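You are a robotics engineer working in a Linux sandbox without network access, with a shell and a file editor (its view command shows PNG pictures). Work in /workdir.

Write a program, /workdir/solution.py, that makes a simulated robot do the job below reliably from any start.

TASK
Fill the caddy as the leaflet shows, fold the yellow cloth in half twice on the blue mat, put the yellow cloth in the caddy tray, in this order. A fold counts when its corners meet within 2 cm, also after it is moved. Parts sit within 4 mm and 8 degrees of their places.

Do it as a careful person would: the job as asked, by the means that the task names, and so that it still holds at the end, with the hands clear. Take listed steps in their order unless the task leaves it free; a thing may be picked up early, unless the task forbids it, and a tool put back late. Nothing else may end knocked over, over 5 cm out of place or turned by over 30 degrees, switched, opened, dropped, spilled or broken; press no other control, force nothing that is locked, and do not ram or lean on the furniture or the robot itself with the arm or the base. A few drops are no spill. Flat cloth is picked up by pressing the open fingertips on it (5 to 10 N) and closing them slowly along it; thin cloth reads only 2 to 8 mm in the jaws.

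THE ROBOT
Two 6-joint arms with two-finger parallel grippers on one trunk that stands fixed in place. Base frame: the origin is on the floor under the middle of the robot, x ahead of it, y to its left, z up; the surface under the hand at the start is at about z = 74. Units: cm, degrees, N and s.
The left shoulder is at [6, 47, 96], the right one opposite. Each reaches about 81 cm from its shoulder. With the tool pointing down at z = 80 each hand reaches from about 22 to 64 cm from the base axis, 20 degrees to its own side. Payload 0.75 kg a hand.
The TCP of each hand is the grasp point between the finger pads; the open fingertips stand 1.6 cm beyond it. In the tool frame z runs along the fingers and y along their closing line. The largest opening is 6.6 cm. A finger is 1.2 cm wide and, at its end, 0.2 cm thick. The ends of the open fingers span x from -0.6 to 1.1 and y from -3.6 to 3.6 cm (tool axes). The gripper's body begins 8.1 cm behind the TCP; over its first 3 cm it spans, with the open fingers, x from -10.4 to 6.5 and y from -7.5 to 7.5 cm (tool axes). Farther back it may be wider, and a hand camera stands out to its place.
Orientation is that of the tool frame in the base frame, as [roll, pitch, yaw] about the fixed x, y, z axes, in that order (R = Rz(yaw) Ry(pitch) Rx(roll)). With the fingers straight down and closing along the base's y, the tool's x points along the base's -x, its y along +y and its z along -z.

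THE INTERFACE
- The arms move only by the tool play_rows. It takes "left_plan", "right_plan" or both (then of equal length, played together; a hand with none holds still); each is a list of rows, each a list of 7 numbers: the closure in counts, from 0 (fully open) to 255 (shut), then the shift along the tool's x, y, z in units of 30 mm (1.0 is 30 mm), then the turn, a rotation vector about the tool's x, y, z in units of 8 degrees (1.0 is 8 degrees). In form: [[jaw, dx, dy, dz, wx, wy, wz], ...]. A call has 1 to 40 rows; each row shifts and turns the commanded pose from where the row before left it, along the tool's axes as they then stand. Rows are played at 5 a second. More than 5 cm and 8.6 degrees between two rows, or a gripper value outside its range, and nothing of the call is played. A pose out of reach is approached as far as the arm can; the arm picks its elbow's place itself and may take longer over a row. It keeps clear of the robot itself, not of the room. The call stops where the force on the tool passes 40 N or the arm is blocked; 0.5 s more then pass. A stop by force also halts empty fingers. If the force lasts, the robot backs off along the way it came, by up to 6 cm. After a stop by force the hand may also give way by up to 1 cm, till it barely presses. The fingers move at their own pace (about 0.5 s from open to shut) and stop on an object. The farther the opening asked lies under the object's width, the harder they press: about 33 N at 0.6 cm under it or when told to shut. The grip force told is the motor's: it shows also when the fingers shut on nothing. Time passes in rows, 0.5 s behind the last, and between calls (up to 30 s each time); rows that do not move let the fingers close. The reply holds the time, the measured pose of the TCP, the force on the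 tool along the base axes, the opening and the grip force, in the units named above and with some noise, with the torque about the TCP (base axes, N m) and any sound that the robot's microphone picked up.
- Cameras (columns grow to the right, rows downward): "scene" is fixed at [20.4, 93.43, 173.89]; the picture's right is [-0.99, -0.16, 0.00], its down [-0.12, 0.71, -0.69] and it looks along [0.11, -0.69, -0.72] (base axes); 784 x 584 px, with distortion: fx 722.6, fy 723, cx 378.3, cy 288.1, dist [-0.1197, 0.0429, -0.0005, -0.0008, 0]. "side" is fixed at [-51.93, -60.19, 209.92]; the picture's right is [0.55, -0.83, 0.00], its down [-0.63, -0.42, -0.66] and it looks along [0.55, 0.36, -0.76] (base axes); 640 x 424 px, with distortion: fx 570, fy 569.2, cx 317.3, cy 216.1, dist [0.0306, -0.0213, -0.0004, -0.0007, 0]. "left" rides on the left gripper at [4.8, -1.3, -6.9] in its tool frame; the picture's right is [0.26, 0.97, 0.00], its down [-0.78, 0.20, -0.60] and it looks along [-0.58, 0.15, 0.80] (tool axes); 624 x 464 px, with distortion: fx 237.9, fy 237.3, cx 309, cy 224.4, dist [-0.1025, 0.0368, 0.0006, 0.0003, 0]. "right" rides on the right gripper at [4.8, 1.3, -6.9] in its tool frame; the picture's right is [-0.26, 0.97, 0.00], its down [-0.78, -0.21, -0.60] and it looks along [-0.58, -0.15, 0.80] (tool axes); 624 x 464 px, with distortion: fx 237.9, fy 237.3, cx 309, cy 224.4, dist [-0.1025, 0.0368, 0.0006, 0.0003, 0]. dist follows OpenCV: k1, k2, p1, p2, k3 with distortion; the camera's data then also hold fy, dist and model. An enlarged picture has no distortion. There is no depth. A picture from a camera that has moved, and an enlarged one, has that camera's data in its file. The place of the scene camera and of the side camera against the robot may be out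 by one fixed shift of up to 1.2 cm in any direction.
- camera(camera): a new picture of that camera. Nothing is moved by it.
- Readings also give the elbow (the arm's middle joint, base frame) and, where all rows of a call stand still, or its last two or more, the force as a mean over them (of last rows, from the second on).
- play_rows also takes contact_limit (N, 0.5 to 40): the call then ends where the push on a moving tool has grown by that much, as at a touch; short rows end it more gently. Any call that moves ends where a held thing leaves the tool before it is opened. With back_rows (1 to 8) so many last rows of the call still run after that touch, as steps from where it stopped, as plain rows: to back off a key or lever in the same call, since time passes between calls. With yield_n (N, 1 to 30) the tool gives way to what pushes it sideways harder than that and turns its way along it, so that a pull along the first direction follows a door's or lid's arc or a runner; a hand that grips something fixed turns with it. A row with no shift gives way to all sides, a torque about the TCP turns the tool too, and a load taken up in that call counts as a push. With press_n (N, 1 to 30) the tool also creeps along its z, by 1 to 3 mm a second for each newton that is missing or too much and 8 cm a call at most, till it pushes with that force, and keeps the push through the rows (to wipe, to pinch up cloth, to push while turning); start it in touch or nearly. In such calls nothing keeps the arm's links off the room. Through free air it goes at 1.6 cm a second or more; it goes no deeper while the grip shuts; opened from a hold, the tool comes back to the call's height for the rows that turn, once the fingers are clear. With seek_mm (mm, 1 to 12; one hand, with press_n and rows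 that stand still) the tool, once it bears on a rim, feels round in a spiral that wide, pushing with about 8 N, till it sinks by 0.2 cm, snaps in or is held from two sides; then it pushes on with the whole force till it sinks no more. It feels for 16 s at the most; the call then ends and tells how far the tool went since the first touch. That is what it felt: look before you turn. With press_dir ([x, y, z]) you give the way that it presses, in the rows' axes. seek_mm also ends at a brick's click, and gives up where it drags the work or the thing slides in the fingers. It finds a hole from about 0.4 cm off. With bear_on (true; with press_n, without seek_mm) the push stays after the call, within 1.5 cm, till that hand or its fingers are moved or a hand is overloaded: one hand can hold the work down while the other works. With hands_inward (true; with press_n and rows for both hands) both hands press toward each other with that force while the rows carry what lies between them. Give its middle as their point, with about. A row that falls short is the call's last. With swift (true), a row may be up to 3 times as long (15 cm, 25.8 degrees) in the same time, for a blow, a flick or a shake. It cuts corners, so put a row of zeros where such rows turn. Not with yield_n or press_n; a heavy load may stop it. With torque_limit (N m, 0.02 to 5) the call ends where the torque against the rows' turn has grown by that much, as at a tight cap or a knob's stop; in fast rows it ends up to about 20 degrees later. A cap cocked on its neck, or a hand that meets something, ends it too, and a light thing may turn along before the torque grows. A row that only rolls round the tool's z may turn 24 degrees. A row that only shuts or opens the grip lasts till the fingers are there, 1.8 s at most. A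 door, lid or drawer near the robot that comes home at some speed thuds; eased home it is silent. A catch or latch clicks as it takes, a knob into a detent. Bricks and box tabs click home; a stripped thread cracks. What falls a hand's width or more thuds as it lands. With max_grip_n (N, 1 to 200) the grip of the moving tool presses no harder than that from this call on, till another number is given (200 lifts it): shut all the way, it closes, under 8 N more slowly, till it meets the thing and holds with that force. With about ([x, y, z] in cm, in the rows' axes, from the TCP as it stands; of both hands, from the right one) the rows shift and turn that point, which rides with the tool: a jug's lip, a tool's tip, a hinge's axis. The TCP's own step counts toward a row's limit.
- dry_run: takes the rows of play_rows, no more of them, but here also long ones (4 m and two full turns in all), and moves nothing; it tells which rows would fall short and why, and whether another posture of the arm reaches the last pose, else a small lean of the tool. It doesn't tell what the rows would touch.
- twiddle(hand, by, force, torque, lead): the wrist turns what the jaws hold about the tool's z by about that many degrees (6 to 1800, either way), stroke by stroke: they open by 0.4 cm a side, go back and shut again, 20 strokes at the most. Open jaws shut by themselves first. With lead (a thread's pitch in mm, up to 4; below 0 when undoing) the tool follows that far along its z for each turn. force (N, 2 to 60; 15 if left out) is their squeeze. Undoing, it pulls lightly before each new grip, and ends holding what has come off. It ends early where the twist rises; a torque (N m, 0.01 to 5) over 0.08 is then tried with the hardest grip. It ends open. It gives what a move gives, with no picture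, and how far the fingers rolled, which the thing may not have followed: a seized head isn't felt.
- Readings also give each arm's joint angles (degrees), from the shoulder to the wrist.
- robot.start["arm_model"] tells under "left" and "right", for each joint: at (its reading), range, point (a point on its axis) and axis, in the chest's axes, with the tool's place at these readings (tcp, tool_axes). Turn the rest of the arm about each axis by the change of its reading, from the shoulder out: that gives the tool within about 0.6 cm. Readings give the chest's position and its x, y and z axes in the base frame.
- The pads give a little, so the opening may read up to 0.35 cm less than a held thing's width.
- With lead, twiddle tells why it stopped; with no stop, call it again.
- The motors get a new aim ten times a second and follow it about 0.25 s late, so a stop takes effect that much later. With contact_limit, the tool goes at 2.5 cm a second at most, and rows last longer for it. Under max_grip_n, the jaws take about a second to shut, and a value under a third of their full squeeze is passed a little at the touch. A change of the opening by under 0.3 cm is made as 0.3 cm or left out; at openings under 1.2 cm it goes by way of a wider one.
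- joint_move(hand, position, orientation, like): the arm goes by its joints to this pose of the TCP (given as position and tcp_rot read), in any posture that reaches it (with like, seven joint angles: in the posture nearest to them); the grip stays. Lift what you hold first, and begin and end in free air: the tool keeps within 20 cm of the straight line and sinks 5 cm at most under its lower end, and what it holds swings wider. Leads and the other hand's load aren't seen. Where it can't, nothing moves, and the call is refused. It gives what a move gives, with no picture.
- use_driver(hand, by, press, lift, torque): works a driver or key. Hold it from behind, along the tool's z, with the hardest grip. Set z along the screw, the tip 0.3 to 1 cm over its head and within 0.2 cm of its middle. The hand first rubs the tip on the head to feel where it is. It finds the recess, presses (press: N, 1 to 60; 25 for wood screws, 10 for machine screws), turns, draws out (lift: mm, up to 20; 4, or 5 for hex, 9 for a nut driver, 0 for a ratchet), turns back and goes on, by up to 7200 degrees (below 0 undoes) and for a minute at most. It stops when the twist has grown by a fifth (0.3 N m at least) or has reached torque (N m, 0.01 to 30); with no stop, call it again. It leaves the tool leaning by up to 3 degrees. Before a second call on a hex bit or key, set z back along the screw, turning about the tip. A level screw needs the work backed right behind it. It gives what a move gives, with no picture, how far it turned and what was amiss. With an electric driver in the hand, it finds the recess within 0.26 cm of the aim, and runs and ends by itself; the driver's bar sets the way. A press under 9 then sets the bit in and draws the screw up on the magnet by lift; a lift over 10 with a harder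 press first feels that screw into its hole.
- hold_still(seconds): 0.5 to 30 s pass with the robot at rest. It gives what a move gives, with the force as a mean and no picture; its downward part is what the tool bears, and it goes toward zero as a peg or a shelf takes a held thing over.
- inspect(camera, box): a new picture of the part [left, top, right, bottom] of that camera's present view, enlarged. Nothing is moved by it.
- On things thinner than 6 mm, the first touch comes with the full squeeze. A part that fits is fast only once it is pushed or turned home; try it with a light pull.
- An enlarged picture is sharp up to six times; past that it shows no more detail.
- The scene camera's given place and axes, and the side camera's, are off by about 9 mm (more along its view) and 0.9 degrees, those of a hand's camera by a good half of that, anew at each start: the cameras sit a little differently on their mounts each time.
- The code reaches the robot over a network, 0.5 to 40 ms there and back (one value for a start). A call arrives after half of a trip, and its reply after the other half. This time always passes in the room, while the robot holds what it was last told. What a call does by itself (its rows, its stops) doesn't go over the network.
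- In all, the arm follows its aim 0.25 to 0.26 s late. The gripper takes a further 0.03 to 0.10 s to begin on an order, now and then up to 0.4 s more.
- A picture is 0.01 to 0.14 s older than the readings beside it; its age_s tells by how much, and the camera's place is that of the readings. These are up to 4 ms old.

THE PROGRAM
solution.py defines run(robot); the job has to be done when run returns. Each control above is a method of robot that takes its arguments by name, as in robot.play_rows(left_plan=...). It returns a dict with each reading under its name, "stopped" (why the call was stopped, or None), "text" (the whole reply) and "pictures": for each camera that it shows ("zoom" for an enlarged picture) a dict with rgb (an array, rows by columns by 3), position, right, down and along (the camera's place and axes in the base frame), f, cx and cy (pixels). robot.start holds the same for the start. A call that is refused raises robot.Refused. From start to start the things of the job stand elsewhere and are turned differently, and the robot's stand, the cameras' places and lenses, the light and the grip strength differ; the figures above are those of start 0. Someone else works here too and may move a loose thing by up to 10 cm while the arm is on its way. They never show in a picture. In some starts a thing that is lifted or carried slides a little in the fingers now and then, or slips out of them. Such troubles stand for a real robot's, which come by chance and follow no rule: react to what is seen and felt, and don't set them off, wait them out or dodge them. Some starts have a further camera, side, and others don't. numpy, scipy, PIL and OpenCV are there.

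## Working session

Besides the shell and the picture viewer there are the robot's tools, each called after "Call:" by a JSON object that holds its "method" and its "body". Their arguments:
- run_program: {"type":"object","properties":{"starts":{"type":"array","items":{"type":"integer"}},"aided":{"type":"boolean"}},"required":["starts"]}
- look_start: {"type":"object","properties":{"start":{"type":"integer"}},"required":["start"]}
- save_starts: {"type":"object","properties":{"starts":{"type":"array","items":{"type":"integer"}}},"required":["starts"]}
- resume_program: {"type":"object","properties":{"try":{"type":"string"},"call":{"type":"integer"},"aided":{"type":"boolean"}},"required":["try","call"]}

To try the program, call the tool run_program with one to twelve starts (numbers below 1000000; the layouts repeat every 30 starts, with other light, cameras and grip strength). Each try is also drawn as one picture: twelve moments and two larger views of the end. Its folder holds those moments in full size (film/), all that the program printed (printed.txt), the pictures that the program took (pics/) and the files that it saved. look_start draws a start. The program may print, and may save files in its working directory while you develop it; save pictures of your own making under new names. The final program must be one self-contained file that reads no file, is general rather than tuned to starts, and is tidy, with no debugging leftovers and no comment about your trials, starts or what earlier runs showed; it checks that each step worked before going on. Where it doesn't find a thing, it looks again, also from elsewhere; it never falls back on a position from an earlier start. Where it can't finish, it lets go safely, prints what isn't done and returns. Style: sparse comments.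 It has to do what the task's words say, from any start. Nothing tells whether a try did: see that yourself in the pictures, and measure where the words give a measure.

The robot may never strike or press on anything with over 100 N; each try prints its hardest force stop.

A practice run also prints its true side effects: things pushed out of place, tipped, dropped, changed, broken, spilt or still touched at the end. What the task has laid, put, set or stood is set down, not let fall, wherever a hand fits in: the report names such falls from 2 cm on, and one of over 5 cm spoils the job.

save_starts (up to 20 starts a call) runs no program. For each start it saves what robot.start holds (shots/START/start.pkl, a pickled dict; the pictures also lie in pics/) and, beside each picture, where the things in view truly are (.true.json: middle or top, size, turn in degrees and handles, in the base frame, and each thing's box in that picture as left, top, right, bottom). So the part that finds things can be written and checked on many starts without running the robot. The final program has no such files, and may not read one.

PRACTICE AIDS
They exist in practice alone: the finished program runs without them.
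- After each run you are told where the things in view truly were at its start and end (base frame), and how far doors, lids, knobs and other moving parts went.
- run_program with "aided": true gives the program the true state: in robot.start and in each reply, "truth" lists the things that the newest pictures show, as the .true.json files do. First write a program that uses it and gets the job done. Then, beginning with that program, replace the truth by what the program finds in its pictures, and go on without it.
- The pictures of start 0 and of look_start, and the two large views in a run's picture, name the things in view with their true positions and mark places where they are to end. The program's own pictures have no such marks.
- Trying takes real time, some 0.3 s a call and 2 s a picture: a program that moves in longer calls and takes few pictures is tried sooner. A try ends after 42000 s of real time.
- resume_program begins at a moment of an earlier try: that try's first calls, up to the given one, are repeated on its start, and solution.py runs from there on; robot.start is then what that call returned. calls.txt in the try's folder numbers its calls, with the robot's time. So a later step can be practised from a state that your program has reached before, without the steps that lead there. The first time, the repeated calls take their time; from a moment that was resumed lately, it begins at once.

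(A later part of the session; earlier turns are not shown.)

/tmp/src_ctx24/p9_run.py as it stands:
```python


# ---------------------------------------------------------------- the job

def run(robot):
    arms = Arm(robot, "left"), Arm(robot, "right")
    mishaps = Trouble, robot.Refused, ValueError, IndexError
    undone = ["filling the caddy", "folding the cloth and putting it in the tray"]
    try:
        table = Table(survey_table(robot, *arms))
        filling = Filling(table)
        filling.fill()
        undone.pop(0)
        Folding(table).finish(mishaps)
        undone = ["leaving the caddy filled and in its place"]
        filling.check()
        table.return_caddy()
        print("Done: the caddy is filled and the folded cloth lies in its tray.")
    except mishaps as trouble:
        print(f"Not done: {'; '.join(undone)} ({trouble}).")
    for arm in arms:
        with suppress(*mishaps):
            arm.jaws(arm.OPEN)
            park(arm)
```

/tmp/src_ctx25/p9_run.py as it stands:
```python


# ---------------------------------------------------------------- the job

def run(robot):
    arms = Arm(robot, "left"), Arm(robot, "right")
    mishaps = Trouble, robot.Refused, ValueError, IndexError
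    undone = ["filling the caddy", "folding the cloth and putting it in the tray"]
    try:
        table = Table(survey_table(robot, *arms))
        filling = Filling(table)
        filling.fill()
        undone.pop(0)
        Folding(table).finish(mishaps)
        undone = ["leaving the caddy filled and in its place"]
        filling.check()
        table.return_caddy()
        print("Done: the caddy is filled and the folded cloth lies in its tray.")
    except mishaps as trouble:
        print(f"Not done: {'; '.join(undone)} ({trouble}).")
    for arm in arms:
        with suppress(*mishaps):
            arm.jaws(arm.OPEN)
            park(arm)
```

```bash
cd /workdir; wc -l src/*.py; cat src/p7_fold.py
```

```text
   327 src/p1_core.py
   115 src/p2_view.py
   271 src/p3_survey.py
   121 src/p4_items.py
   129 src/p4b_table.py
   272 src/p5_caddy.py
   318 src/p6_cloth.py
   723 src/p7_fold.py
    30 src/p9_run.py
  2306 total


# ---------------------------------------------------------------- folding

# How the right and left hand hold an edge: their distance, how they point inward and where their cameras are.
Hold = namedtuple("Hold", "span splays cameras", defaults=((20, -20), (-1, 1)))
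# How much cloth a hand took, and its view of the overhang just before.
Bite = namedtuple("Bite", "depth view")
# The middle of the front edge of the robot's own stand. Cloth is drawn over it, and taken where it sticks out.
EDGE = np.array([STAND_FRONT, 2, 0])
# The strip's way down (short of its place, height). Its edges drag before the rest lands, which keeps them together.
LANDING = np.array([(-23, 15), (-22, 13.7), (-17.5, 12.1), (-12, 10.5), (-6, 4.5), (-2.5, 2), (0, 1.5)])
# The folded cloth is pinched this far from its middle, and its corners must be seen to meet within this distance.
BEAK, MEET = 7.3, 1.9


def arc(radius, *elevations):
    return [radius * heading(180 - elevation) for elevation in elevations]


class Folding:
    """The bench is where both hands can spread the cloth: x runs away from its near right corner, y to the left."""

    def __init__(self, table):
        self.table, self.left, self.right, self.tried = table, table.left, table.right, []
        self.retake = self.take_from_mat
        self.brinks = {arm: self.find_brink(arm) for arm in (self.right, self.left)}
        self.arrange()

    @property
    def tray(self):
        return np.r_[placed(self.table.caddy, [0, TRAY_ROW]), self.table.caddy[2]]

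    def arrange(self):
        """Choose the places for both folds, and slide the caddy aside if it is in their way."""
        table, left, right, aside = self.table, self.left, self.right, heading(self.table.caddy[2])
        shift = min((0, 3, 5, 7, 9), key=lambda s: self.choose_bench(table.caddy + [*s * aside, 0])[0] + 6 * (s > 0) + s)
        if shift:
            table.shift_caddy(shift * aside)
        self.bench = self.choose_bench(table.caddy)[1]
        self.yaw = self.bench[2]
        most = int(bearing(left.outward(self.at(2, 12)))) + 40
        self.quarter = self.choose_place(table.caddy, CLOTH / 2, [(right, (13, 2), 73), (right, (3, 2), 68)],
                                         [(-10.5, 0), (-9, -9)], (most - 15, most))[1]
        self.splays = np.interp(norm(self.quarter[:2] - right.shoulder[:2]), (52, 68), (38, 60)), -60

    def choose_bench(self, caddy):
        reaches = [(self.right, (0, 2), 65), (self.right, (CREASE, -12.6), 57.5), (self.right, (31, 2.4), 79),
                   (self.left, (25, 16), 68), (self.left, (9, 15), 56)]
        return self.choose_place(caddy, CLOTH, reaches, [(-10, 0), (-10, CLOTH)], (-15, 22))

    def choose_place(self, caddy, size, reaches, overhangs, yaws):
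        """The cost and the place of the near right corner where a square of this size had best lie.

        Reaches are points that an arm must get to, each with its greatest distance from the shoulder.
        Overhangs are points that must stay in front of the robot's stand.
        """
        mat, options = self.table.mat, []
        spots = grid(mat[:2] - size / 2, 22, 1.0).reshape(-1, 1, 2)
        for yaw in range(*yaws, 3):
            def at(points):
                return spots + placed(np.array([0, 0, yaw]), points)

            rim = at(np.linspace(CORNERS, np.roll(CORNERS, 1, 0), 4, endpoint=False).reshape(-1, 2) * size / CLOTH)
            beyond = np.hstack([norm(at([point]) - arm.shoulder[:2]) - most for arm, point, most in reaches])
            cramped = np.hstack([24 - norm(rim - self.left.shoulder[:2]), STAND_FRONT - at(overhangs)[..., 0],
                                 2 - outside(caddy, CADDY_SIZE, rim), 3.3 - outside(caddy, CADDY_SIZE, rim[:, :3]),
                                 -MAT_SIZE[1] / 2 - 3 - local(mat, rim)[..., 1]])
            cost = (40 * np.maximum(cramped, 0).sum(-1) + 350 / size ** 2 * np.maximum(outside(mat, MAT_SIZE, rim) + 2, 0).sum(-1)
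                    + (10 * np.maximum(beyond, 0) + 0.1 * np.maximum(beyond + 5, 0) ** 2).sum(-1))
            options.append((cost.min(), np.r_[spots[cost.argmin(), 0], yaw]))
        return min(options, key=first)

    def at(self, x, y, z=0):
        return placed(self.bench, [x, y, MAT_TOP + z])

    def clear(self, arm, tool, room=2, hand=hand_points(2.5)):
        """The pose, raised until the hand is clear of what stands on the table."""
        options = (shifted(tool, z=z) for z in range(16))
        return next((t for t in options if self.table.room(arm, t, hand) > room), tool)

    def stand_by(self):
        arm, rest = self.right, pose((32, -28), 97, 40)
        if norm(arm.pose[:3] - rest[:3]) > 4:
            arm.move(raised(arm.pose, CLEAR - 4), raised(shifted(arm.pose, -6 * arm.outward(arm.pose)), CLEAR))
            arm.swing(rest)

    def peer(self, arm, point, distance, turn=0):
        """Look at the point from as nearly straight above as the arm can."""
        ahead = arm.outward(point)
        point = point[:2] - 0.1 * distance * heading(bearing(ahead) + turn)
        stances = [facing(at_height(point, TABLE), distance, bearing(ahead) + turn, tilt * ahead)
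                   for tilt in range(-10, 61, 5)]
        stance = next((s for s in stances if arm.reaches(s, 58)), within_reach(arm, stances[4]))
        arm.opening = arm.OPEN
        sweep({arm: [raised(arm.pose, min(stance[2], CLEAR)), self.clear(arm, stance)]}, 4)
        return look(arm)

    def find_cloth(self, near, distance=44):
        self.stand_by()
        views, patch = [], None
        for turn, elsewhere in ((0, (14, 14)), (50, (14, -10)), (-50, (14, 38)), (0, None)):
            views.append(self.peer(self.left, near, distance, turn))
            try:
                patch = Patch(views, near)
            except Trouble:
                near = elsewhere and self.at(*elsewhere)
                continue
            if patch.bare.mean() > 0.97:
                break
            near = (patch.middle + patch.rim[~patch.bare].mean(0)) / 2
        if patch is None:
            raise Trouble("the cloth was not found")
        return patch

    def pinches(self, arm, point, ridges, count=1):
        """The best poses with both fingertips on the point, closing about square to a ridge, with their cost."""
        options = [((turn / 10) ** 2 + (tilt / 40) ** 2 + (heading(ridge) @ arm.outward(point) < -0.3), ridge + turn, tilt)
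                   for ridge in ridges for turn in range(-40, 41, 8) for tilt in range(-44, 49, 4)]
        for room in (1, -0.3) if abs(outside(self.table.caddy, CADDY_SIZE, point)) > 2.2 else ():
            found = []
            for cost, yaw, tilt in sorted(options):
                tool = tilted(at_height(point, MAT_TOP), yaw, tilt)
                if (len(found) < count and arm.stretch(tool) < 60 and arm.reaches(tool, 57.5 + abs(tilt) / 18)
                        and min(self.table.room(arm, shifted(tool, z=z), hand_points(5)) for z in (0, 6)) > room):
                    found.append((cost, tool))
            if found:
                return found
        raise Trouble(f"the {arm.name} hand does not reach the cloth")

    def pinch_pair(self, aims):
        """For each arm's point and ridge, a pose that leaves room for the other hand."""
        right, left = self.right, self.left
        rights, lefts = (self.pinches(arm, *aims[arm], 60) for arm in (right, left))
        trees = [KDTree(hand_cloud(right, tool)) for _, tool in rights]
        clouds = [np.concatenate([hand_cloud(left, shifted(tool, z=z)) for z in (0, 4, 8)]) for _, tool in lefts]
        for _, i, j in sorted((a[0] + b[0], i, j) for i, a in enumerate(rights) for j, b in enumerate(lefts)):
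            if trees[i].query(clouds[j], distance_upper_bound=2.5)[0].min() > 2.5:
                return {right: rights[i][1], left: lefts[j][1]}
        raise Trouble("there is no room for both hands")

    def reaching(self, arm, point, spin, tilt):
        """The pose with the fingertips on the point and about this tilt."""
        for (turn, room), option in product(((0, 0.3), (-10, -0.1), (-15, -0.6)), sorted(range(5, 57, 2), key=lambda t: abs(t - tilt))):
            tool = tilted(at_height(point, MAT_TOP), spin + turn, option)
            if arm.reaches(tool, 60) and self.table.room(arm, tool, hand_points(4.5)) > room:
                return tool
        raise Trouble(f"the {arm.name} hand does not reach the cloth")

    def approach(self, tools):
        """Bring the hands over these poses, the left one first."""
        left, right = self.left, self.right
        if left in tools:
            sweep({left: [raised(left.pose, TABLE + 8), shifted(tools[left], z=7)]}, 4, wait=0)
        else:
            park(left)
        if right in tools:
            right.swing(shifted(tools[right], -8 * right.outward(tools[right]), 13))
            sweep({right: [shifted(tools[right], z=7)]}, wait=0)

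    def span(self):
        return norm(fingertips(self.left) - fingertips(self.right))

    def carry(self, hold, places, stops, step=4.5, ground=MAT_TOP):
        """Move the right hand through stops (x, z and maybe a pitch) over a place, with the left one abreast."""
        paths = {self.right: [], self.left: []}
        for (x, z, *pitch), place in zip(stops, np.broadcast_to(places, (len(stops), 3))):
            point = placed(place, [x, 0, ground + z])
            for (arm, path), splay, camera, least in zip(paths.items(), hold.splays, hold.cameras, (32, 0)):
                tool = flat_hold(point, place[2], max(*pitch or [90], least), splay, 0, camera)
                path.append(self.clear(arm, reachable(arm, tool), 0.5))
                point = backed(shifted(path[-1], hold.span * heading(place[2] + 90)), -TIP)[:3]
        sweep(paths, step)

    def over_stand(self, hold, stops, step=3):
        self.carry(hold, EDGE - [0, hold.span / 2, 0], stops, step, STAND_TOP)

    def over_bench(self, hold, stops):
        self.carry(hold, np.r_[self.at(0, 2.5)[:2], self.yaw], stops, 3)

    def stretch(self, span, most):
        """Let the cloth hang from both hands and pull it taut between them. Gives their distance."""
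        left, right = self.left, self.right
        self.over_stand(Hold(span), [(9, 31)], 4.5)
        while (span := self.span()) < most:
            way = unit(fingertips(left) - fingertips(right)) @ left.tool[:3, :3]
            right.note(left.play([left.row()] * 12, press_n=5, press_dir=way.tolist()))
            if self.span() < span + 1.3:
                mark('stretched', None, before=span, span=self.span())  # dev
                return self.span()
        raise Trouble("the hands do not both hold the cloth")

    def comb(self, hold, hang):
        """Draw the hanging cloth over the stand's edge, so that no corner tucks under when it is drawn this way again."""
        self.over_stand(hold, [(8, hang + 2), (5, hang - 6.5), *arc(hang - 6.5, 75, 50), *arc(hang - 5.5, 36),
                               *arc(hang + 1, 32), *arc(hang + 6, 60), (3, hang + 4)])

    def straighten(self, hold):
        """Bend the hanging strip's edges toward the robot, so that they trail when it is drawn away."""
        self.over_stand(hold, [(9, 10.5), *arc(7.5, 90, 65, 40, 20, 40, 65, 90), (9, 10.5)], 4.5)

    def put_down(self):
        """Lay whatever the hands hold on the mat and draw them back."""
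        if self.left.opening == self.right.opening == 0 and self.span() < 14 and self.right.gap > 0.1:
            release(self.left, way=(0, 6))
        holders = [arm for arm in (self.right, self.left) if arm.opening == 0]
        if self.right not in holders:
            self.stand_by()
        elif self.left not in holders:
            park(self.left)
        span = min(self.span() - 1, 24) if len(holders) == 2 else 12
        if holders:
            high = max(*(fingertips(arm)[2] for arm in holders), STAND_TOP + 12) - MAT_TOP
            stops = (18, high), (28, max(high - 8, 16)), (24, 20), (12, 11), (1, 3)
            follow({arm: [reachable(arm, shifted(arm.pose, z=z)) for z in (3, 6, 9)] for arm in holders})
            try:
                sweep({arm: [self.clear(arm, dangling(arm, self.at(x, 3 + span * (arm is self.left), z),
                                                      self.yaw - 60 * arm.side)) for x, z in stops]
                       for arm in holders}, 4.5)
            finally:
                release(*holders)
            self.stand_by()

    def take_from_mat(self):
        """The left hand pinches the cloth where it sticks out farthest."""
        patch = self.find_cloth(self.at(13, 14)[:2])
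        left, rim = self.left, patch.rim[::3]
        cost = (sum(norm(rim - spot) < 4 for spot in self.tried[-2:]) + ~patch.bare[::3] - norm(rim - patch.middle) / 50
                + 3 * (outside(self.table.caddy, CADDY_SIZE, rim) < 6) + 3 * (norm(rim - left.shoulder[:2]) > 66)
                + 3 * (rim[:, 0] < STAND_FRONT + 10) + 2 * (outside(self.table.mat, MAT_SIZE, rim) > 3))
        spot = rim[cost.argmin()]
        self.tried.append(spot)
        inward = patch.inward(spot)
        tool = self.pinches(left, spot + 3.5 * inward, bearing(inward) + np.arange(0, 360, 90))[0][1]
        sweep({left: [shifted(tool, z=12)]}, 4, wait=0)
        pinch({left: tool}, (3.5, 4.5, 6))

    def take_from_stand(self):
        self.stand_by()
        self.take_corner(self.left, -20, 1)
        self.left.move(shifted(self.left.pose, (6, 0), 15))

    def take_from_tray(self):
        right, tray = self.right, self.tray
        park(self.left)
        patch = Patch([self.peer(right, tray, 30)], tray, FLOOR + 0.7, ["dark"])
        inside = np.minimum(KDTree(patch.rim).query(patch.points)[0], -outside(tray, TRAY_SIZE, patch.points) - 2)
        if inside.max() < 1.5:
            raise Trouble("the cloth is not in the tray")
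        spot = patch.points[np.argmax(np.minimum(inside, 3) - norm(patch.points - placed(tray, [-12, -10])) / 100)]
        tool = shifted(self.pinches(right, spot, [bearing(right.outward(spot))])[0][1], z=0.7)
        sweep({right: [shifted(tool, z=10)]}, 4, wait=0)
        pinch({right: tool}, (3.4, 4.5, 6))

    def pick_up(self):
        """One hand takes the cloth from where it was left, or else from where it is found. Gives that hand and the other."""
        for take in dict.fromkeys((self.retake, self.take_from_mat, self.take_from_stand, self.take_from_tray)):
            with suppress(Trouble):
                take()
                self.retake = self.take_from_mat
                return sorted((self.left, self.right), key=lambda arm: arm.opening)
            self.put_down()
        raise Trouble("the cloth could not be picked up")

    def find_tip(self, holder, taker, near, way, back, heights, depth=2):
< truncated lines 277-473 >
... 170), (1, 10, 145), (8, 12, 135), (14, 17, 125), (14, 25, 100)], 3, STAND_TOP)
        mark('up', self.left)  # dev
        return hold

    def drag(self, hold, right, left):
        """Draw the hanging cloth onto the stand until the hands are so far behind its edge."""
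        yaw = np.degrees(np.arctan((left - right) / hold.span))
        stops = np.array([(5, 31), (5, 17), *arc(17, 75, 50, 25), *arc(right, 4)])
        self.carry(hold, [EDGE + [x, -hold.span / 2, -yaw * x / right] for x, _ in stops], stops * [0, 1], 3.5, STAND_TOP)
        check_hold(self.left, self.right)

    def measure_hang(self, hold):
        """How long the cloth is below the right and the left hand, by how far it trails on the stand."""
        self.drag(hold, 28, 28)
        behind = {arm: fingertips(arm) for arm in (self.right, self.left)}
        self.over_stand(hold, [(-22, 7), (-15, 14)])
        hangs = []
        for arm, tips in behind.items():
            spots = yellow_spots(look(arm), at_height(grid(tips[:2] + [23, 3 * arm.side], 8, 0.2), STAND_TOP + 0.2))
            hangs.append(np.max(spots[:, 0] - tips[0], initial=17))
        mark('tail', None, hangs=hangs, span=hold.span, behind=[t[0] for t in behind.values()])  # dev
        self.over_stand(hold, [(-13, 32)], 4.5)
        return np.array(hangs)

    def square_up(self, rounds):
        """Change the held edge for the opposite one, by way of the stand, until the hands hold two true corners."""
        left, right, hold = self.left, self.right, Hold(min(self.span() - 3, 22))
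        sweep({arm: [dangling(arm, at_height(fingertips(arm), 93), arm.pose[5])] for arm in (left, right)}, 4, wait=0)
        for count in range(6):
            span = self.stretch(hold.span - 1, CLOTH + 5)
            hold = Hold(min(0.95 * span, 26.5))
            hangs = self.measure_hang(hold)
            if hangs.min() < 19 and hangs.max() < 24:
                raise Trouble("the cloth does not hang open")
            hangs = np.where(hangs > 19, hangs, hangs.max())
            if count >= rounds and 24 < span < CLOTH and np.abs(hangs - 26.2).max() < 2:
                return hold
            self.drag(hold, *hangs - 3.2 - list(self.brinks.values()))
            mark('landed', None)  # dev
            arms = sorted((right, left), key=lambda arm: max(self.clearance(arm), 1.1))
            hold = self.lift_off(hold, self.take_corners(hold, arms))
        raise Trouble("the cloth does not hang straight")

    def smooth(self, corner, tip, diagonal):
        """One fingertip holds the cloth while the other strokes it out, from its tip to the corner's place."""
        way, options = unit(unit(corner - tip) + diagonal), []
        spot = corner - max(2.2 * norm(corner - tip) + 1.4, 7.4) * way
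        for arm in (self.left, self.right):
            with suppress(Trouble):
                cost, tool = self.pinches(arm, spot + 3.3 * way, bearing(way) + np.array([90, -90]))[0]
                options.append((cost + 3 * (arm is self.right), arm, tool))
        if options:
            _, arm, tool = min(options, key=first)
            side = np.sign(pose_frame(tool)[:2, 1] @ way)
            way = side * unit(pose_frame(tool)[:2, 1])
            tools = {arm: shifted(tool, -2.6 * way)}
            self.approach(tools)
            touch(tools, 1.3, 4)
            press({arm: rocking(arm, slope(arm) - 3 * side) + stroke(arm, 2.6 * way, arm.OPEN, 6)
                   + rocking(arm, 4.5 * side)}, 4)
            arm.move(shifted(arm.pose, z=4))

    def smooth_corners(self):
        """Stroke out the corners for as long as that helps. Gives the cloth and how far it is from flat."""
        before, near = np.full(4, 5.5), self.at(13, 14)[:2]
        while True:
            patch = self.find_cloth(near)
            place = patch.square(patch.outline(self.yaw))
            corners = placed(place, CORNERS)
            tips = patch.nearest(corners)
            lacks = norm(corners - tips)
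            off = np.abs(outside(np.r_[corners.mean(0), place[2]], CLOTH, patch.rim))
            mark('seen', None, lacks=lacks, off=np.percentile(off, (50, 98)), place=place, area=patch.area / 8.7)  # dev
            worst = np.argmax(lacks * (lacks < before - 0.3))
            if not 0.9 < lacks[worst] < before[worst] - 0.3 or np.median(off) > 0.5:
                return patch, max(*lacks, np.percentile(off, 98))
            before[worst], near = lacks[worst], placed(place, [13, 14])
            self.smooth(corners[worst], tips[worst], unit(corners[worst] - corners.mean(0)))

    def lay_flat(self):
        self.unfold()
        for count in range(4):
            hold = self.square_up(1 if count else 2)
            self.over_bench(hold, [(31, 31), (31, 27.5), (28, 26), (23, 24), (13, 15, 75), (5, 5, 60), (2, 1.3, 60)])
            self.left.opening = self.right.opening = 1.5
            self.over_bench(hold, [(2, 1.3, 60), (2, 1.3, 60), (-2, 0.9, 100), (-2, 11, 100)])
            patch, off = self.smooth_corners()
            mark('smoothed', None, near=off, area=patch.area / 8.7)  # dev
            if off < 1.3 + 0.1 * count:
                return patch
            self.take_hem(patch.outline(self.yaw))
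        raise Trouble("the cloth does not lie flat")

    def first_fold(self, patch):
        """Lift the cloth by both ends of its middle line, so that its halves hang together, and lay them on the mat."""
        arms = right, left = self.right, self.left
        place = patch.square(patch.outline(self.yaw))
        tools = {right: self.reaching(right, placed(place, [14.6, 2.7]), place[2] + 90, 45),
                 left: self.reaching(left, placed(place, [14.6, CLOTH - 3]), place[2] - 90, 9)}
        self.approach(tools)
        pinch(tools, [4.5])
        sweep({arm: [shifted(arm.pose, z=MAT_TOP + 15 - fingertips(arm)[2])] for arm in arms}, 2)
        hold = Hold(CLOTH - 5.9, [-arm.side * norm(arm.pose[3:5]) for arm in arms])
        mark('hung1', None, span=self.span(), leans=hold.splays)  # dev
        self.straighten(hold)
        self.over_bench(hold, LANDING + [15, 0])
        check_hold(left, right)
        mark('lay1', None)  # dev
        return hold

    def change_grip(self, hold):
        """Rest the strip on the stand with its right end sticking out, and take it by that end."""
        left, right, out = self.left, self.right, self.brinks[self.right] - 0.3
        sweep({arm: [reachable(arm, shifted(arm.pose, z=z)) for z in (6, 16)] for arm in (right, left)}, 2)
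        turns = np.array([(9, -12, 0, 15), (7, -13, 30, 16), (3, -14, 60, 16)] + [(out, 8 + y, 90, z) for y, z in LANDING])
        self.carry(hold, turns[:, :3] + [STAND_FRONT, 0, 0], turns[:, 2:] * [0, 1], 3, STAND_TOP)
        mark('strip', None)  # dev
        hold = Hold(0, self.splays, (-1, -1))
        bites = self.take_corners(hold, (right, left))
        below = grid((fingertips(right)[1] - 0.3, STAND_TOP - 1.5), 0.7, 0.1)
        missed = yellow_spots(bites[left].view, np.insert(below, 0, STAND_FRONT + self.brinks[left] + 0.8, -1))
        mark('layers', None, missed=len(missed))  # dev
        if len(missed) > 25:
            sweep({arm: [shifted(arm.pose, (1, 0), 0.5)] for arm in (right, left)})
            back_out(right)
            bites[right] = self.take_corner(right, self.splays[0], -1, [left] * 3)
            zoom(fingertips(right), 9, tag='retaken')  # dev
        return self.lift_off(hold, bites)

    def second_fold(self, hold):
        """Lay half of the hanging strip on the mat and bring the held corners down on the free ones."""
        def along(place, stops, step):
            self.carry(hold._replace(span=hold.span + 0.6), np.r_[placed(place, [0, 2.3]), place[2]], stops, step)
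            check_hold(left, right)

        left, right, place, hang = self.left, self.right, self.quarter, CLOTH - 1.6
        back = -min(9, place[0] - STAND_FRONT - 5)
        for count in range(3):
            along(place, [(12, 14, 75), (9, hang - 3)] * (count > 0) + [(back, hang + 3)], 4)
            mark('hung2', None)  # dev
            along(place, [(back, hang), (back + 3.5, hang - 1.2, 92), (back + 9, hang - 2.5, 95), (9, hang - 4.5, 98),
                          (13, hang - 8.4, 105), (15.5, 14, 100), (13.5, 12.3, 75), (11, 10.3, 58), (9, 8.5, 45)], 2)
            target, lack = Patch([look(right), look(left)], place, MAT_TOP + 0.5).end(place)
            mark('laid', None, corner=target[:2], off=local(place, target[:2]), blunt=lack, turn=target[2] - place[2])  # dev
            if lack < 0.45:
                along(target, [(5, 5.7, 30), (2.5, 3.3, 10), (2.5, 1.6, 0)], 1.5)
                mark('down', left)  # dev
                unclamp(left, right)
                return np.r_[placed(target, [7, 7]), target[2]]
        raise Trouble("the strip's free end does not lie flat")

    def neaten(self, square):
        """Stroke out the folded cloth's open corner until its layers meet there."""
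        for strokes_left in 2, 1, 0:
            square, flat = self.find_square(square)
            if flat and self.corners_meet(square, MAT_TOP):
                return square
            if strokes_left:
                corner = placed(square, [-CLOTH / 4, -CLOTH / 4])
                self.smooth(corner, corner, heading(square[2] - 135))
        raise Trouble("its corners do not meet")

    def corners_meet(self, square, ground):
        """Look closely, from three sides, whether the cloth's four corners meet."""
        corner, spreads = placed(square, [-CLOTH / 4, -CLOTH / 4, ground + 0.5]), []
        stances = [facing(corner, 14, way, 36 * heading(way)) for way in square[2] + np.array([10, 45, 80])]
        arm = max(self.right, self.left, key=lambda arm: sum(map(arm.reaches, stances)))
        arm.opening = arm.OPEN
        stances = [self.clear(arm, reachable(arm, stance)) for stance in stances]
        self.approach({arm: stances[0]})
        for stance in stances:
            sweep({arm: [stance]}, wait=2)
            spreads.append(corner_spread(magnify(look(arm), corner, 5), corner, square[2]))
            mark('close', None, hand=arm.name, corner=corner, yaw=square[2], spread=spreads[-1])  # dev
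        arm.move(raised(arm.pose, TABLE + 15))
        return max(spreads) < MEET and np.count_nonzero(spreads) > 1

    def find_square(self, near):
        """The folded cloth's place, and whether its top layer lies flat."""
        self.stand_by()
        view = self.peer(self.left, near, 26)
        outline = Patch([view], near, MAT_TOP + 0.5).outline(near[2])
        square = np.r_[outline.corners.mean(0), outline.yaw]
        mark('square', None, sides=outline.sides, lack=norm(outline.tips - outline.corners), yaw=outline.yaw, ridges=ridged_share(view, square))  # dev
        if not CREASE - 2 < outline.sides.min() <= outline.sides.max() < CREASE + 1.6:
            raise Trouble("the second fold is not even")
        return square, ridged_share(view, square) < 0.03

    def slide(self, arm, square, goal):
        """The open fingertips push the folded cloth to another place."""
        way, turn = goal[:2] - square[:2], wrap(goal[2] - square[2])
        far = max(square[:2], goal[:2], key=lambda point: norm(point - arm.shoulder[:2]))
        tools = {arm: shifted(self.pinches(arm, far, [bearing(arm.outward(far)) - turn / 2])[0][1], square[:2] - far, 0.5)}
        self.approach(tools)
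        touch(tools, arm.OPEN, 3)
        press({arm: gliding(arm, way, turn)}, 3)
        arm.move(shifted(arm.pose, z=5))

    def launch(self, tray):
        """The folded cloth's place in front of the tray, with its closed corner toward the right hand."""
        for offset in (-19, -8.5), (-19, -7), (-19, -5), (-17, -10), (-15, -11), (-13, -13):
            spot = placed(tray, offset)
            with suppress(Trouble):
                way = self.pinches(self.right, spot + self.right.outward(spot), [bearing(spot - tray[:2])])[0][1][5]
                place = np.r_[spot + BEAK * heading(way), way + 135]
                if place[0] > STAND_FRONT + 12:
                    return place
        raise Trouble("the right hand does not reach past the caddy")

    def store(self, square):
        """Pinch the folded cloth at its closed corner and draw it low over the wall, so that it trails into the tray."""
        right, tray = self.right, self.tray
        goal = self.launch(tray)
        self.slide(min(self.left, right, key=lambda arm: norm(goal[:2] - arm.shoulder[:2])), square, goal)
        square, _ = self.find_square(goal)
        spot = square[:2] + BEAK * heading(square[2] + 45)
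        tool = self.pinches(right, spot, [square[2] - 135])[0][1]
        self.approach({right: tool})
        pinch({right: tool}, (6, right.OPEN))
        way, stops = placed(tray, [0, -0.5]) + (BEAK + 0.6) * unit(tray[:2] - spot) - spot, []
        turn = wrap(bearing(way) - square[2] - 40)
        for share, z in (0, 5), (0.12, 6), (0.3, 6), (0.5, 5), (0.7, 2.8), (0.85, 2.1), (1, 1.2):
            point, spin = at_height(spot + share * way, TABLE + z), tool[5] + turn * (1 - np.exp(-3 * share))
            stops.append(self.clear(right, dangling(right, point, spin, (1 - share) * tool[3:5]), 0.8))
        self.retake = self.take_from_tray
        sweep({right: stops}, 1.5)
        mark('drawn', right, gap=10 * right.gap)  # dev
        release(right)
        return bearing(way) - 45

    def check_tray(self, yaw):
        tray = self.tray
        patch = Patch([self.peer(self.right, tray, 30)], tray, FLOOR + 0.7, ["dark"])
        over, outline = outside(tray, TRAY_SIZE, patch.rim).max(), patch.outline(yaw)
        mark('stored', None, over=over, area=patch.area, sides=outline.sides, lack=norm(outline.tips - outline.corners), yaw=outline.yaw - tray[2], mid=local(tray, patch.middle))  # dev
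        if over > 1.2 or not 0.2 < patch.area / CLOTH ** 2 < 0.28:
            raise Trouble("the cloth does not lie folded in the tray")
        self.stand_by()
        if not self.corners_meet(np.r_[outline.corners.mean(0), outline.yaw], FLOOR):
            raise Trouble("its corners have come apart")

    def fold_and_store(self):
        strip = self.first_fold(self.lay_flat())
        square = self.second_fold(self.change_grip(strip))
        yaw = self.store(self.neaten(square))
        self.check_tray(yaw)
        if self.table.return_caddy():
            self.check_tray(yaw)

    def finish(self, mishaps):
        """Start over until the cloth lies well folded in the tray."""
        for _ in range(14):
            begin(self)  # dev
            try:
                return self.fold_and_store()
            except mishaps as trouble:
                failed(trouble)  # dev
                print(f"Starting over with the cloth: {trouble}.")
            for step in (self.left.untangle, self.right.untangle, self.put_down, self.arrange):
                with suppress(*mishaps):
                    step()
        raise Trouble("the cloth could not be folded well enough")
```

```bash
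cd /workdir; cat src/p9_run.py; cat dev/mf.sh; cat dev/ed.py; ls /tmp/fk.py dev
```

```text
# ---------------------------------------------------------------- the job

def run(robot):
    robot = Spy(robot)  # dev
    arms = Arm(robot, "left"), Arm(robot, "right")
    ROBOT[:] = robot, *arms  # dev
    mishaps = Trouble, robot.Refused, ValueError, IndexError, TypeError, cv2.error
    undone = ["filling the caddy", "folding the cloth and putting it in the tray"]
    try:
        table = Table(survey_table(robot, *arms))
        filling = Filling(table)
        surveyed(table)  # dev
        filling.fill()
        undone.pop(0)
        Folding(table).finish(mishaps)
        undone = ["leaving the caddy filled and in its place"]
        filling.check()
        if not table.caddy_is_home():
            raise Trouble("the caddy does not slide back")
        print("Done: the caddy is filled and the folded cloth lies in its tray.")
    except mishaps as trouble:
        failed(trouble)  # dev
        print(f"Not done: {'; '.join(undone)} ({trouble}).")
    for arm in arms:
        with suppress(*mishaps):
            arm.jaws(arm.OPEN)
            park(arm)
    ended()  # dev
#!/bin/sh
# mf.sh [extra dev files]: whole program with the hook; mf.sh final: the finished program
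cd /workdir
if [ "$1" = final ]; then cat src/p*.py | grep -v '# dev$' > solution.py; else cat src/p*.py dev/hook.py dev/full.py "$@" > solution.py; fi
python3 -m py_compile solution.py; python3 dev/lint.py; wc -l solution.py
def ed(f,*pairs):
    f='/workdir/'+f; s=open(f).read()
    for a,b in zip(pairs[::2],pairs[1::2]):
        if isinstance(a,tuple):
            i=s.index(a[0]); j=s.index(a[1],i) if a[1] else len(s); s=s[:i]+b+s[j:]
        else:
            assert s.count(a)==1,(s.count(a),a); s=s.replace(a,b)
    open(f,'w').write(s)
/tmp/fk.py

dev:
bench.py
bk.py
bn.py
c1.py
c1x.py
c2x.py
cc.py
cd.py
ci.py
cl.py
cov.py
cr.py
cs.py
cs2.py
ct.py
cu.py
cv.py
cy.py
dc.py
e1.py
e2.py
e3.py
e4.py
e5.py
e6.py
e7.py
e8.py
e9.py
ed.py
ex.py
f2.py
f2x.py
fa.py
fake.py
fe.py
fell.py
fh.py
fl.py
fric.py
full.py
g1.py
g2.py
g3.py
g4.py
go.py
gr.py
hd.py
hf.py
hg.py
hook.py
hp.py
hp2.py
hp3.py
ic.py
id2.py
idt.py
idv.py
ie.py
it.py
iw.py
ix.py
iy.py
jumps.py
kin.py
kin2.py
lc.py
lf.py
lf0.py
lg.sh
lib0.py
lint.py
meas1.py
mf.sh
mk.sh
mont.py
ms.py
mv.py
nc.py
off.py
ov.py
p4_old.txt
p5_old.txt
p6_layfold.txt
p7_layfold.txt
p7_old.txt
pg.py
pics.py
plans.py
pt.py
pv.py
qt.py
qt2.py
qt3.py
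qt4.py
qt5.py
rc.py
res.py
rs.py
s1.py
s2.py
s3.py
sc.py
se.py
se2.py
sf.py
sl.py
sq.py
st.py
st1.py
st194.py
st2.py
st37.py
st55.py
state.py
sx.py
t1.py
t10.py
t11.py
t12.py
t13.py
t14.py
t2.py
t3.py
t4.py
t5.py
t6.py
t7.py
t8.py
t9.py
te.py
tg.py
tp.py
tr.py
trk.py
truth.py
tt.py
tv.py
v.sh
vw.py
wd.py
x1.py
x2.py
x3.py
x4.py
x5.py
x6.py
x7.py
xa.py
xb.py
xe.py
xf.py
xg.py
xl.py
xl2.py
xs.py
xt.py
y1.py
y2.py
y3.py
z1.py
zm.py
zs.py
```

```bash
cd /workdir; sed -n 275,478p src/p7_fold.py
```

```text
    def take_tip(self, holder, taker, depth, twist):
        """One hand lets the cloth hang and the other takes its lowest corner. Gives the length between them."""
        def aloft(arm, y):
            point = np.array([38.0, y * arm.side, 126.0])
            return dangling(arm, point, bearing(arm.outward(point)))

        if taker.opening == 0:
            sweep({holder: [aloft(holder, 7)], taker: [aloft(taker, 7)]}, 4, wait=0)
            check_hold(holder)
            taker.jaws(taker.OPEN)
            sweep({taker: [aloft(taker, 24)]}, 4, wait=0)
        else:
            sweep({holder: [dangling(holder, fingertips(holder) + [0, 0, 28], holder.pose[5]), aloft(holder, 7)]},
                  4, wait=0)
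        top = backed(aloft(holder, 7), -TIP)[:3]
        way = bearing(taker.outward(top)) - 42 * taker.side
        taker.opening = taker.OPEN
        tip = self.find_tip(holder, taker, top, way, 21, (95, 92, 89))
        mark('length', None, length=norm(tip - top))  # dev
        turn = wrap(way + 180 - bearing(tip - top))
        turn = np.clip(wrap(turn - np.clip(turn, -40, 40) + twist), -140, 140)
        goal = top + [0, 0, 95 - tip[2]]
        if goal[2] < 110:
            raise Trouble("the cloth hangs in a bundle")
        sweep({holder: [dangling(holder, goal, holder.pose[5] + turn)]}, wait=2)
        grasp = self.find_tip(holder, taker, goal + rot([0, 0, turn]) @ (tip - top), way, 13, (94.5, 93, 91), depth)
        mark('tip', None, tip=grasp)  # dev
        if not 88 < grasp[2] < goal[2] - 13 or not taker.reaches(level(grasp, way), 60):
            raise Trouble("the hanging corner is out of reach")
        sweep({taker: [level(grasp, way, 7), level(grasp, way, -0.5)]}, 2)
        taker.settle(level(grasp, way, -0.5), 0.4, 2, height=0.3)
        taker.jaws(0, rows=4)
        mark('caught', taker, gap=10 * taker.gap)  # dev
        return norm(fingertips(holder) - grasp)

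    def unfold(self):
        """Pass the cloth from hand to hand until they hold opposite corners, and go on to neighbouring ones."""
        (holder, taker), cornered, misses = self.pick_up(), False, 0
        for count in range(8):
            length = self.take_tip(holder, taker, 2 + 0.3 * (count % 4), (0, 60, -60)[misses % 3])
            misses = misses + 1 if taker.gap < 0.05 else 0
            if misses:
                continue
            if cornered and length > 28:
                self.lay_triangle(Hold(min(length + 2, 36)))
                with suppress(Trouble):
                    return self.open_triangle()
                mark('closed', None)  # dev
                release(self.left)
                park(self.left)
                holder, taker = self.left, self.right
            holder, taker, cornered = taker, holder, True
        raise Trouble("the cloth does not hang open")

    def lay_triangle(self, hold):
        """Lay the two free corners down one on the other."""
        self.over_stand(Hold(24), [(15, 26)], 4.5)
        self.comb(hold, 20.5)
        self.over_bench(hold, [(27, 26), (26, 21), (19, 17), (4, 5), (1, 3)])
        release(self.left)

    def open_triangle(self):
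        """The left hand takes only the upper of the two corners and turns it up like a page."""
        left, anchor, ahead = self.left, fingertips(self.right), heading(self.yaw)
        rim = Patch([self.peer(left, self.at(15, 19), 36)], self.at(14, 14)).rim
        apex = rim[rim @ ahead > (rim @ ahead).max() - 4]
        spot = apex.mean(0) - 2 * ahead
        mark('trail', left, spot=spot, wide=np.ptp(apex @ left_of(ahead)), far=norm(spot - anchor[:2]))  # dev
        if np.ptp(apex @ left_of(ahead)) > 16 or norm(spot - anchor[:2]) < 16:
            raise Trouble("no corner trails behind")
        tool = self.pinches(left, spot, [self.yaw - 135])[0][1]
        sweep({left: [shifted(tool, z=12)]}, 4, wait=0)
        for back, opening in (0, 2.8), (1, 2.9), (-0.5, 3.1), (1.6, 3.3):
            with suppress(Trouble):
                for _ in range(2):
                    if left.gap > 0.6:
                        pinch({left: shifted(tool, -back * ahead)}, [opening])
        if left.gap > 0.29:
            raise Trouble("the upper corner does not come up alone")
        edge = fingertips(left) - anchor
        sweep({left: [dangling(left, anchor + rot(at_height(-angle * left_of(ahead), 0)) @ edge, tool[5])
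                      for angle in (30, 60, 90)]})
        mark('paged', left)  # dev

    def take_hem(self, outline):
        """Pinch up both ends of the near edge."""
        spots = {}
        for arm, corner, tip in zip((self.right, self.left), outline.corners[[0, 3]], outline.tips[[0, 3]]):
            corner = tip + min(norm(corner - tip), 1.5) * unit(corner - tip)
            spots[arm] = placed(np.r_[corner, outline.yaw], [3.1, -2.5 * arm.side])
        tools = self.pinch_pair({arm: (spot, [outline.yaw - 90 * arm.side]) for arm, spot in spots.items()})
        self.approach(tools)
        pinch(tools, (4, 5))

    def survey_stand(self, arm):
        arm.opening = arm.OPEN
        arm.swing(flat_hold(placed(EDGE, [5, 15 * arm.side, STAND_TOP + 20]), 0, 90, 0, 0, arm.side))
        return look(arm)

    def find_brink(self, arm):
        """How much farther out than expected this arm sees the stand's front, dark against the floor."""
        park(self.left)
        spots = at_height(grid(EDGE[:2] + [0.45, 0], 9, 0.05)[::5, 156:-156], STAND_TOP - 6)
        view = self.survey_stand(arm)
        light = np.clip(sample(view.rgb.max(-1), view.project(spots)), 90, 140).mean(0)
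        steps = ndimage.gaussian_filter1d(light, 2, order=1)
        mark('brink', None, x=spots[0, steps.argmax(), 0] - spots[..., 0].mean(), step=steps.max())  # dev
        return spots[0, steps.argmax(), 0] - spots[..., 0].mean() if steps.max() > 1 else 0

    def find_overhang(self, arm):
        """The part of the cloth that sticks out over the stand's edge."""
        spots = yellow_spots(self.survey_stand(arm), at_height(grid(EDGE[:2] + [28.7, 0], 30, 0.15)[:, :60], STAND_TOP))
        if (spots[:, 0] > STAND_FRONT).sum() < 60:
            raise Trouble("the cloth does not stick out over the stand")
        return spots

    def clearance(self, arm):
        """How far from the stand's front this arm's fingertip has to stay."""
        point = placed(EDGE, [self.brinks[arm], 10 * arm.side, STAND_TOP - 2])
        return off_stand(arm, flat_hold(point, 0, 198, -15 * arm.side, arm.OPEN, arm.side), point)[0]

    def take_corner(self, arm, splay, camera, guides=(None,) * 3):
        """Get the lower finger under the overhang's corner on this arm's side and clamp it.

        In a try with a guide, the finger goes under where that hand holds the edge up, and follows it to the corner.
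        """
        def aim(x, z, low, slant, aside=0):
            point = [STAND_FRONT + brink + x, y - (inset + aside) * arm.side, STAND_TOP + z]
            tool = flat_hold(point, 0, 180 + 18 * low, splay - low * (slant * arm.side + splay), arm.OPEN, camera)
            return tool, off_stand(arm, tool, point)

        def stop(x, z, low, aside=0):
            return self.clear(arm, sum(aim(x, z, low, slant, aside)), 0.4, HAND_BODY)

        brink = self.brinks[arm]
        for inset, gap, guide in zip((2.4, 1.7, 3.2), (0.6, 0.3, 0.4), guides):
            spots = self.find_overhang(arm)
            y = np.percentile(spots[:, 1], 50 + 49.7 * arm.side)
            out = min(spots[np.abs(spots[:, 1] - y) < 4, 0].max() - STAND_FRONT, 3.5)
            lead = max(0.85 * (abs(fingertips(guide)[1] - y) - inset) - 4, 0) if guide and camera == arm.side else 0
            slants = (38, 44, 50) if lead else range(-20, 31, 5) if camera == arm.side else [30]
            slants = [slant for slant in slants if arm.reaches(aim(5, -4, 1, slant, lead)[0], 60)]
            if not slants:
                raise Trouble(f"the {arm.name} hand does not reach the overhang")
            slant = min(slants, key=lambda s: aim(gap, -3, 1, s)[1][0] + abs(s - 15) / 120)
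            arm.swing(stop(7, 8, 0.5), wait=0)
            with suppress(Trouble):
                sweep({arm: [stop(7, -2, 1)]})
                view, front = look(arm), grid((y - 3 * arm.side, STAND_TOP - 4), 4.5, 0.15)
                droop = STAND_TOP - yellow_spots(view, np.insert(front, 0, STAND_FRONT + out, -1))[:, 2].min(initial=STAND_TOP)
                length = np.hypot(out - brink, droop)
                under, tip = -np.clip(droop + 1.2, 4, 6.3), max(length - 3, 0.5)
                mark('end', None, y=y, out=out, droop=droop, slant=slant, shift=aim(gap, -3, 1, slant)[1][0], lead=lead, tip=tip)  # dev
                sweep({arm: [stop(5, under, 1, lead), stop(gap, under, 1, lead)]}, 2, wait=0)
                onward = [stop(tip, 0.5, 1, lead), stop(tip, 0.5, 1)] if lead else [stop(1.6, 0.6, 0.8), stop(1.6, 0.8, 0)]
                sweep({arm: [stop(gap + 0.4, -2, 1, lead), stop(1.6, -0.3, 1, lead), *onward, stop(tip, 1, 0)]}, 0.8)
                arm.settle(stop(tip - 0.2, 1, 0), 0.25, 2, height=0.4)
                arm.move(stop(tip, 0.55, 0))
                clamp(arm)
                mark('shut', None, gap=10 * arm.gap, hand=arm.name)  # dev
                check_hold(arm)
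                return Bite(STAND_FRONT + brink + length - fingertips(arm)[0], view)
            back_out(arm)
        raise Trouble(f"the {arm.name} hand does not get hold of a corner")

    def take_corners(self, hold, arms):
        """One hand after the other changes over to the overhang's corners."""
        grips, bites = dict(zip((self.right, self.left), zip(hold.splays, hold.cameras))), {}
        for arm, guide in zip(arms, (None, arms[0])):
            check_hold(*arms)
            release(arm)
            bites[arm] = self.take_corner(arm, *grips[arm], (None, guide, guide))
        return bites

    def lift_off(self, hold, bites):
        """Take a deeper bite where one is shallow, and lift the cloth off the stand."""
        lacks = {arm: min(2.7 - bite.depth, 1.5) for arm, bite in bites.items() if bite.depth < 1.8}
        if lacks:
            sweep({arm: [shifted(arm.pose, (max(lacks.values()), 0))] for arm in bites}, 0.5)
        for arm, lack in lacks.items():
            arm.jaws(1.5)
            arm.move(shifted(arm.pose, (-lack, 0)), step=0.5, wait=1)
            arm.jaws(0, rows=3)
            mark('deeper', None, hand=arm.name, lack=lack, gap=10 * arm.gap)  # dev
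            check_hold(arm)
        hold = hold._replace(span=self.span())
        self.carry(hold, [STAND_FRONT, fingertips(self.right)[1], 0],
                   [(1, 3.5, 170), (1, 10, 145), (8, 12, 135), (14, 17, 125), (14, 25, 100)], 3, STAND_TOP)
        mark('up', self.left)  # dev
        return hold

    def drag(self, hold, right, left):
        """Draw the hanging cloth onto the stand until the hands are so far behind its edge."""
        yaw = np.degrees(np.arctan((left - right) / hold.span))
        stops = np.array([(5, 31), (5, 17), *arc(17, 75, 50, 25), *arc(right, 4)])
        self.carry(hold, [EDGE + [x, -hold.span / 2, -yaw * x / right] for x, _ in stops], stops * [0, 1], 3.5, STAND_TOP)
        check_hold(self.left, self.right)

    def measure_hang(self, hold):
        """How long the cloth is below the right and the left hand, by how far it trails on the stand."""
        self.drag(hold, 28, 28)
        behind = {arm: fingertips(arm) for arm in (self.right, self.left)}
        self.over_stand(hold, [(-22, 7), (-15, 14)])
        hangs = []
```

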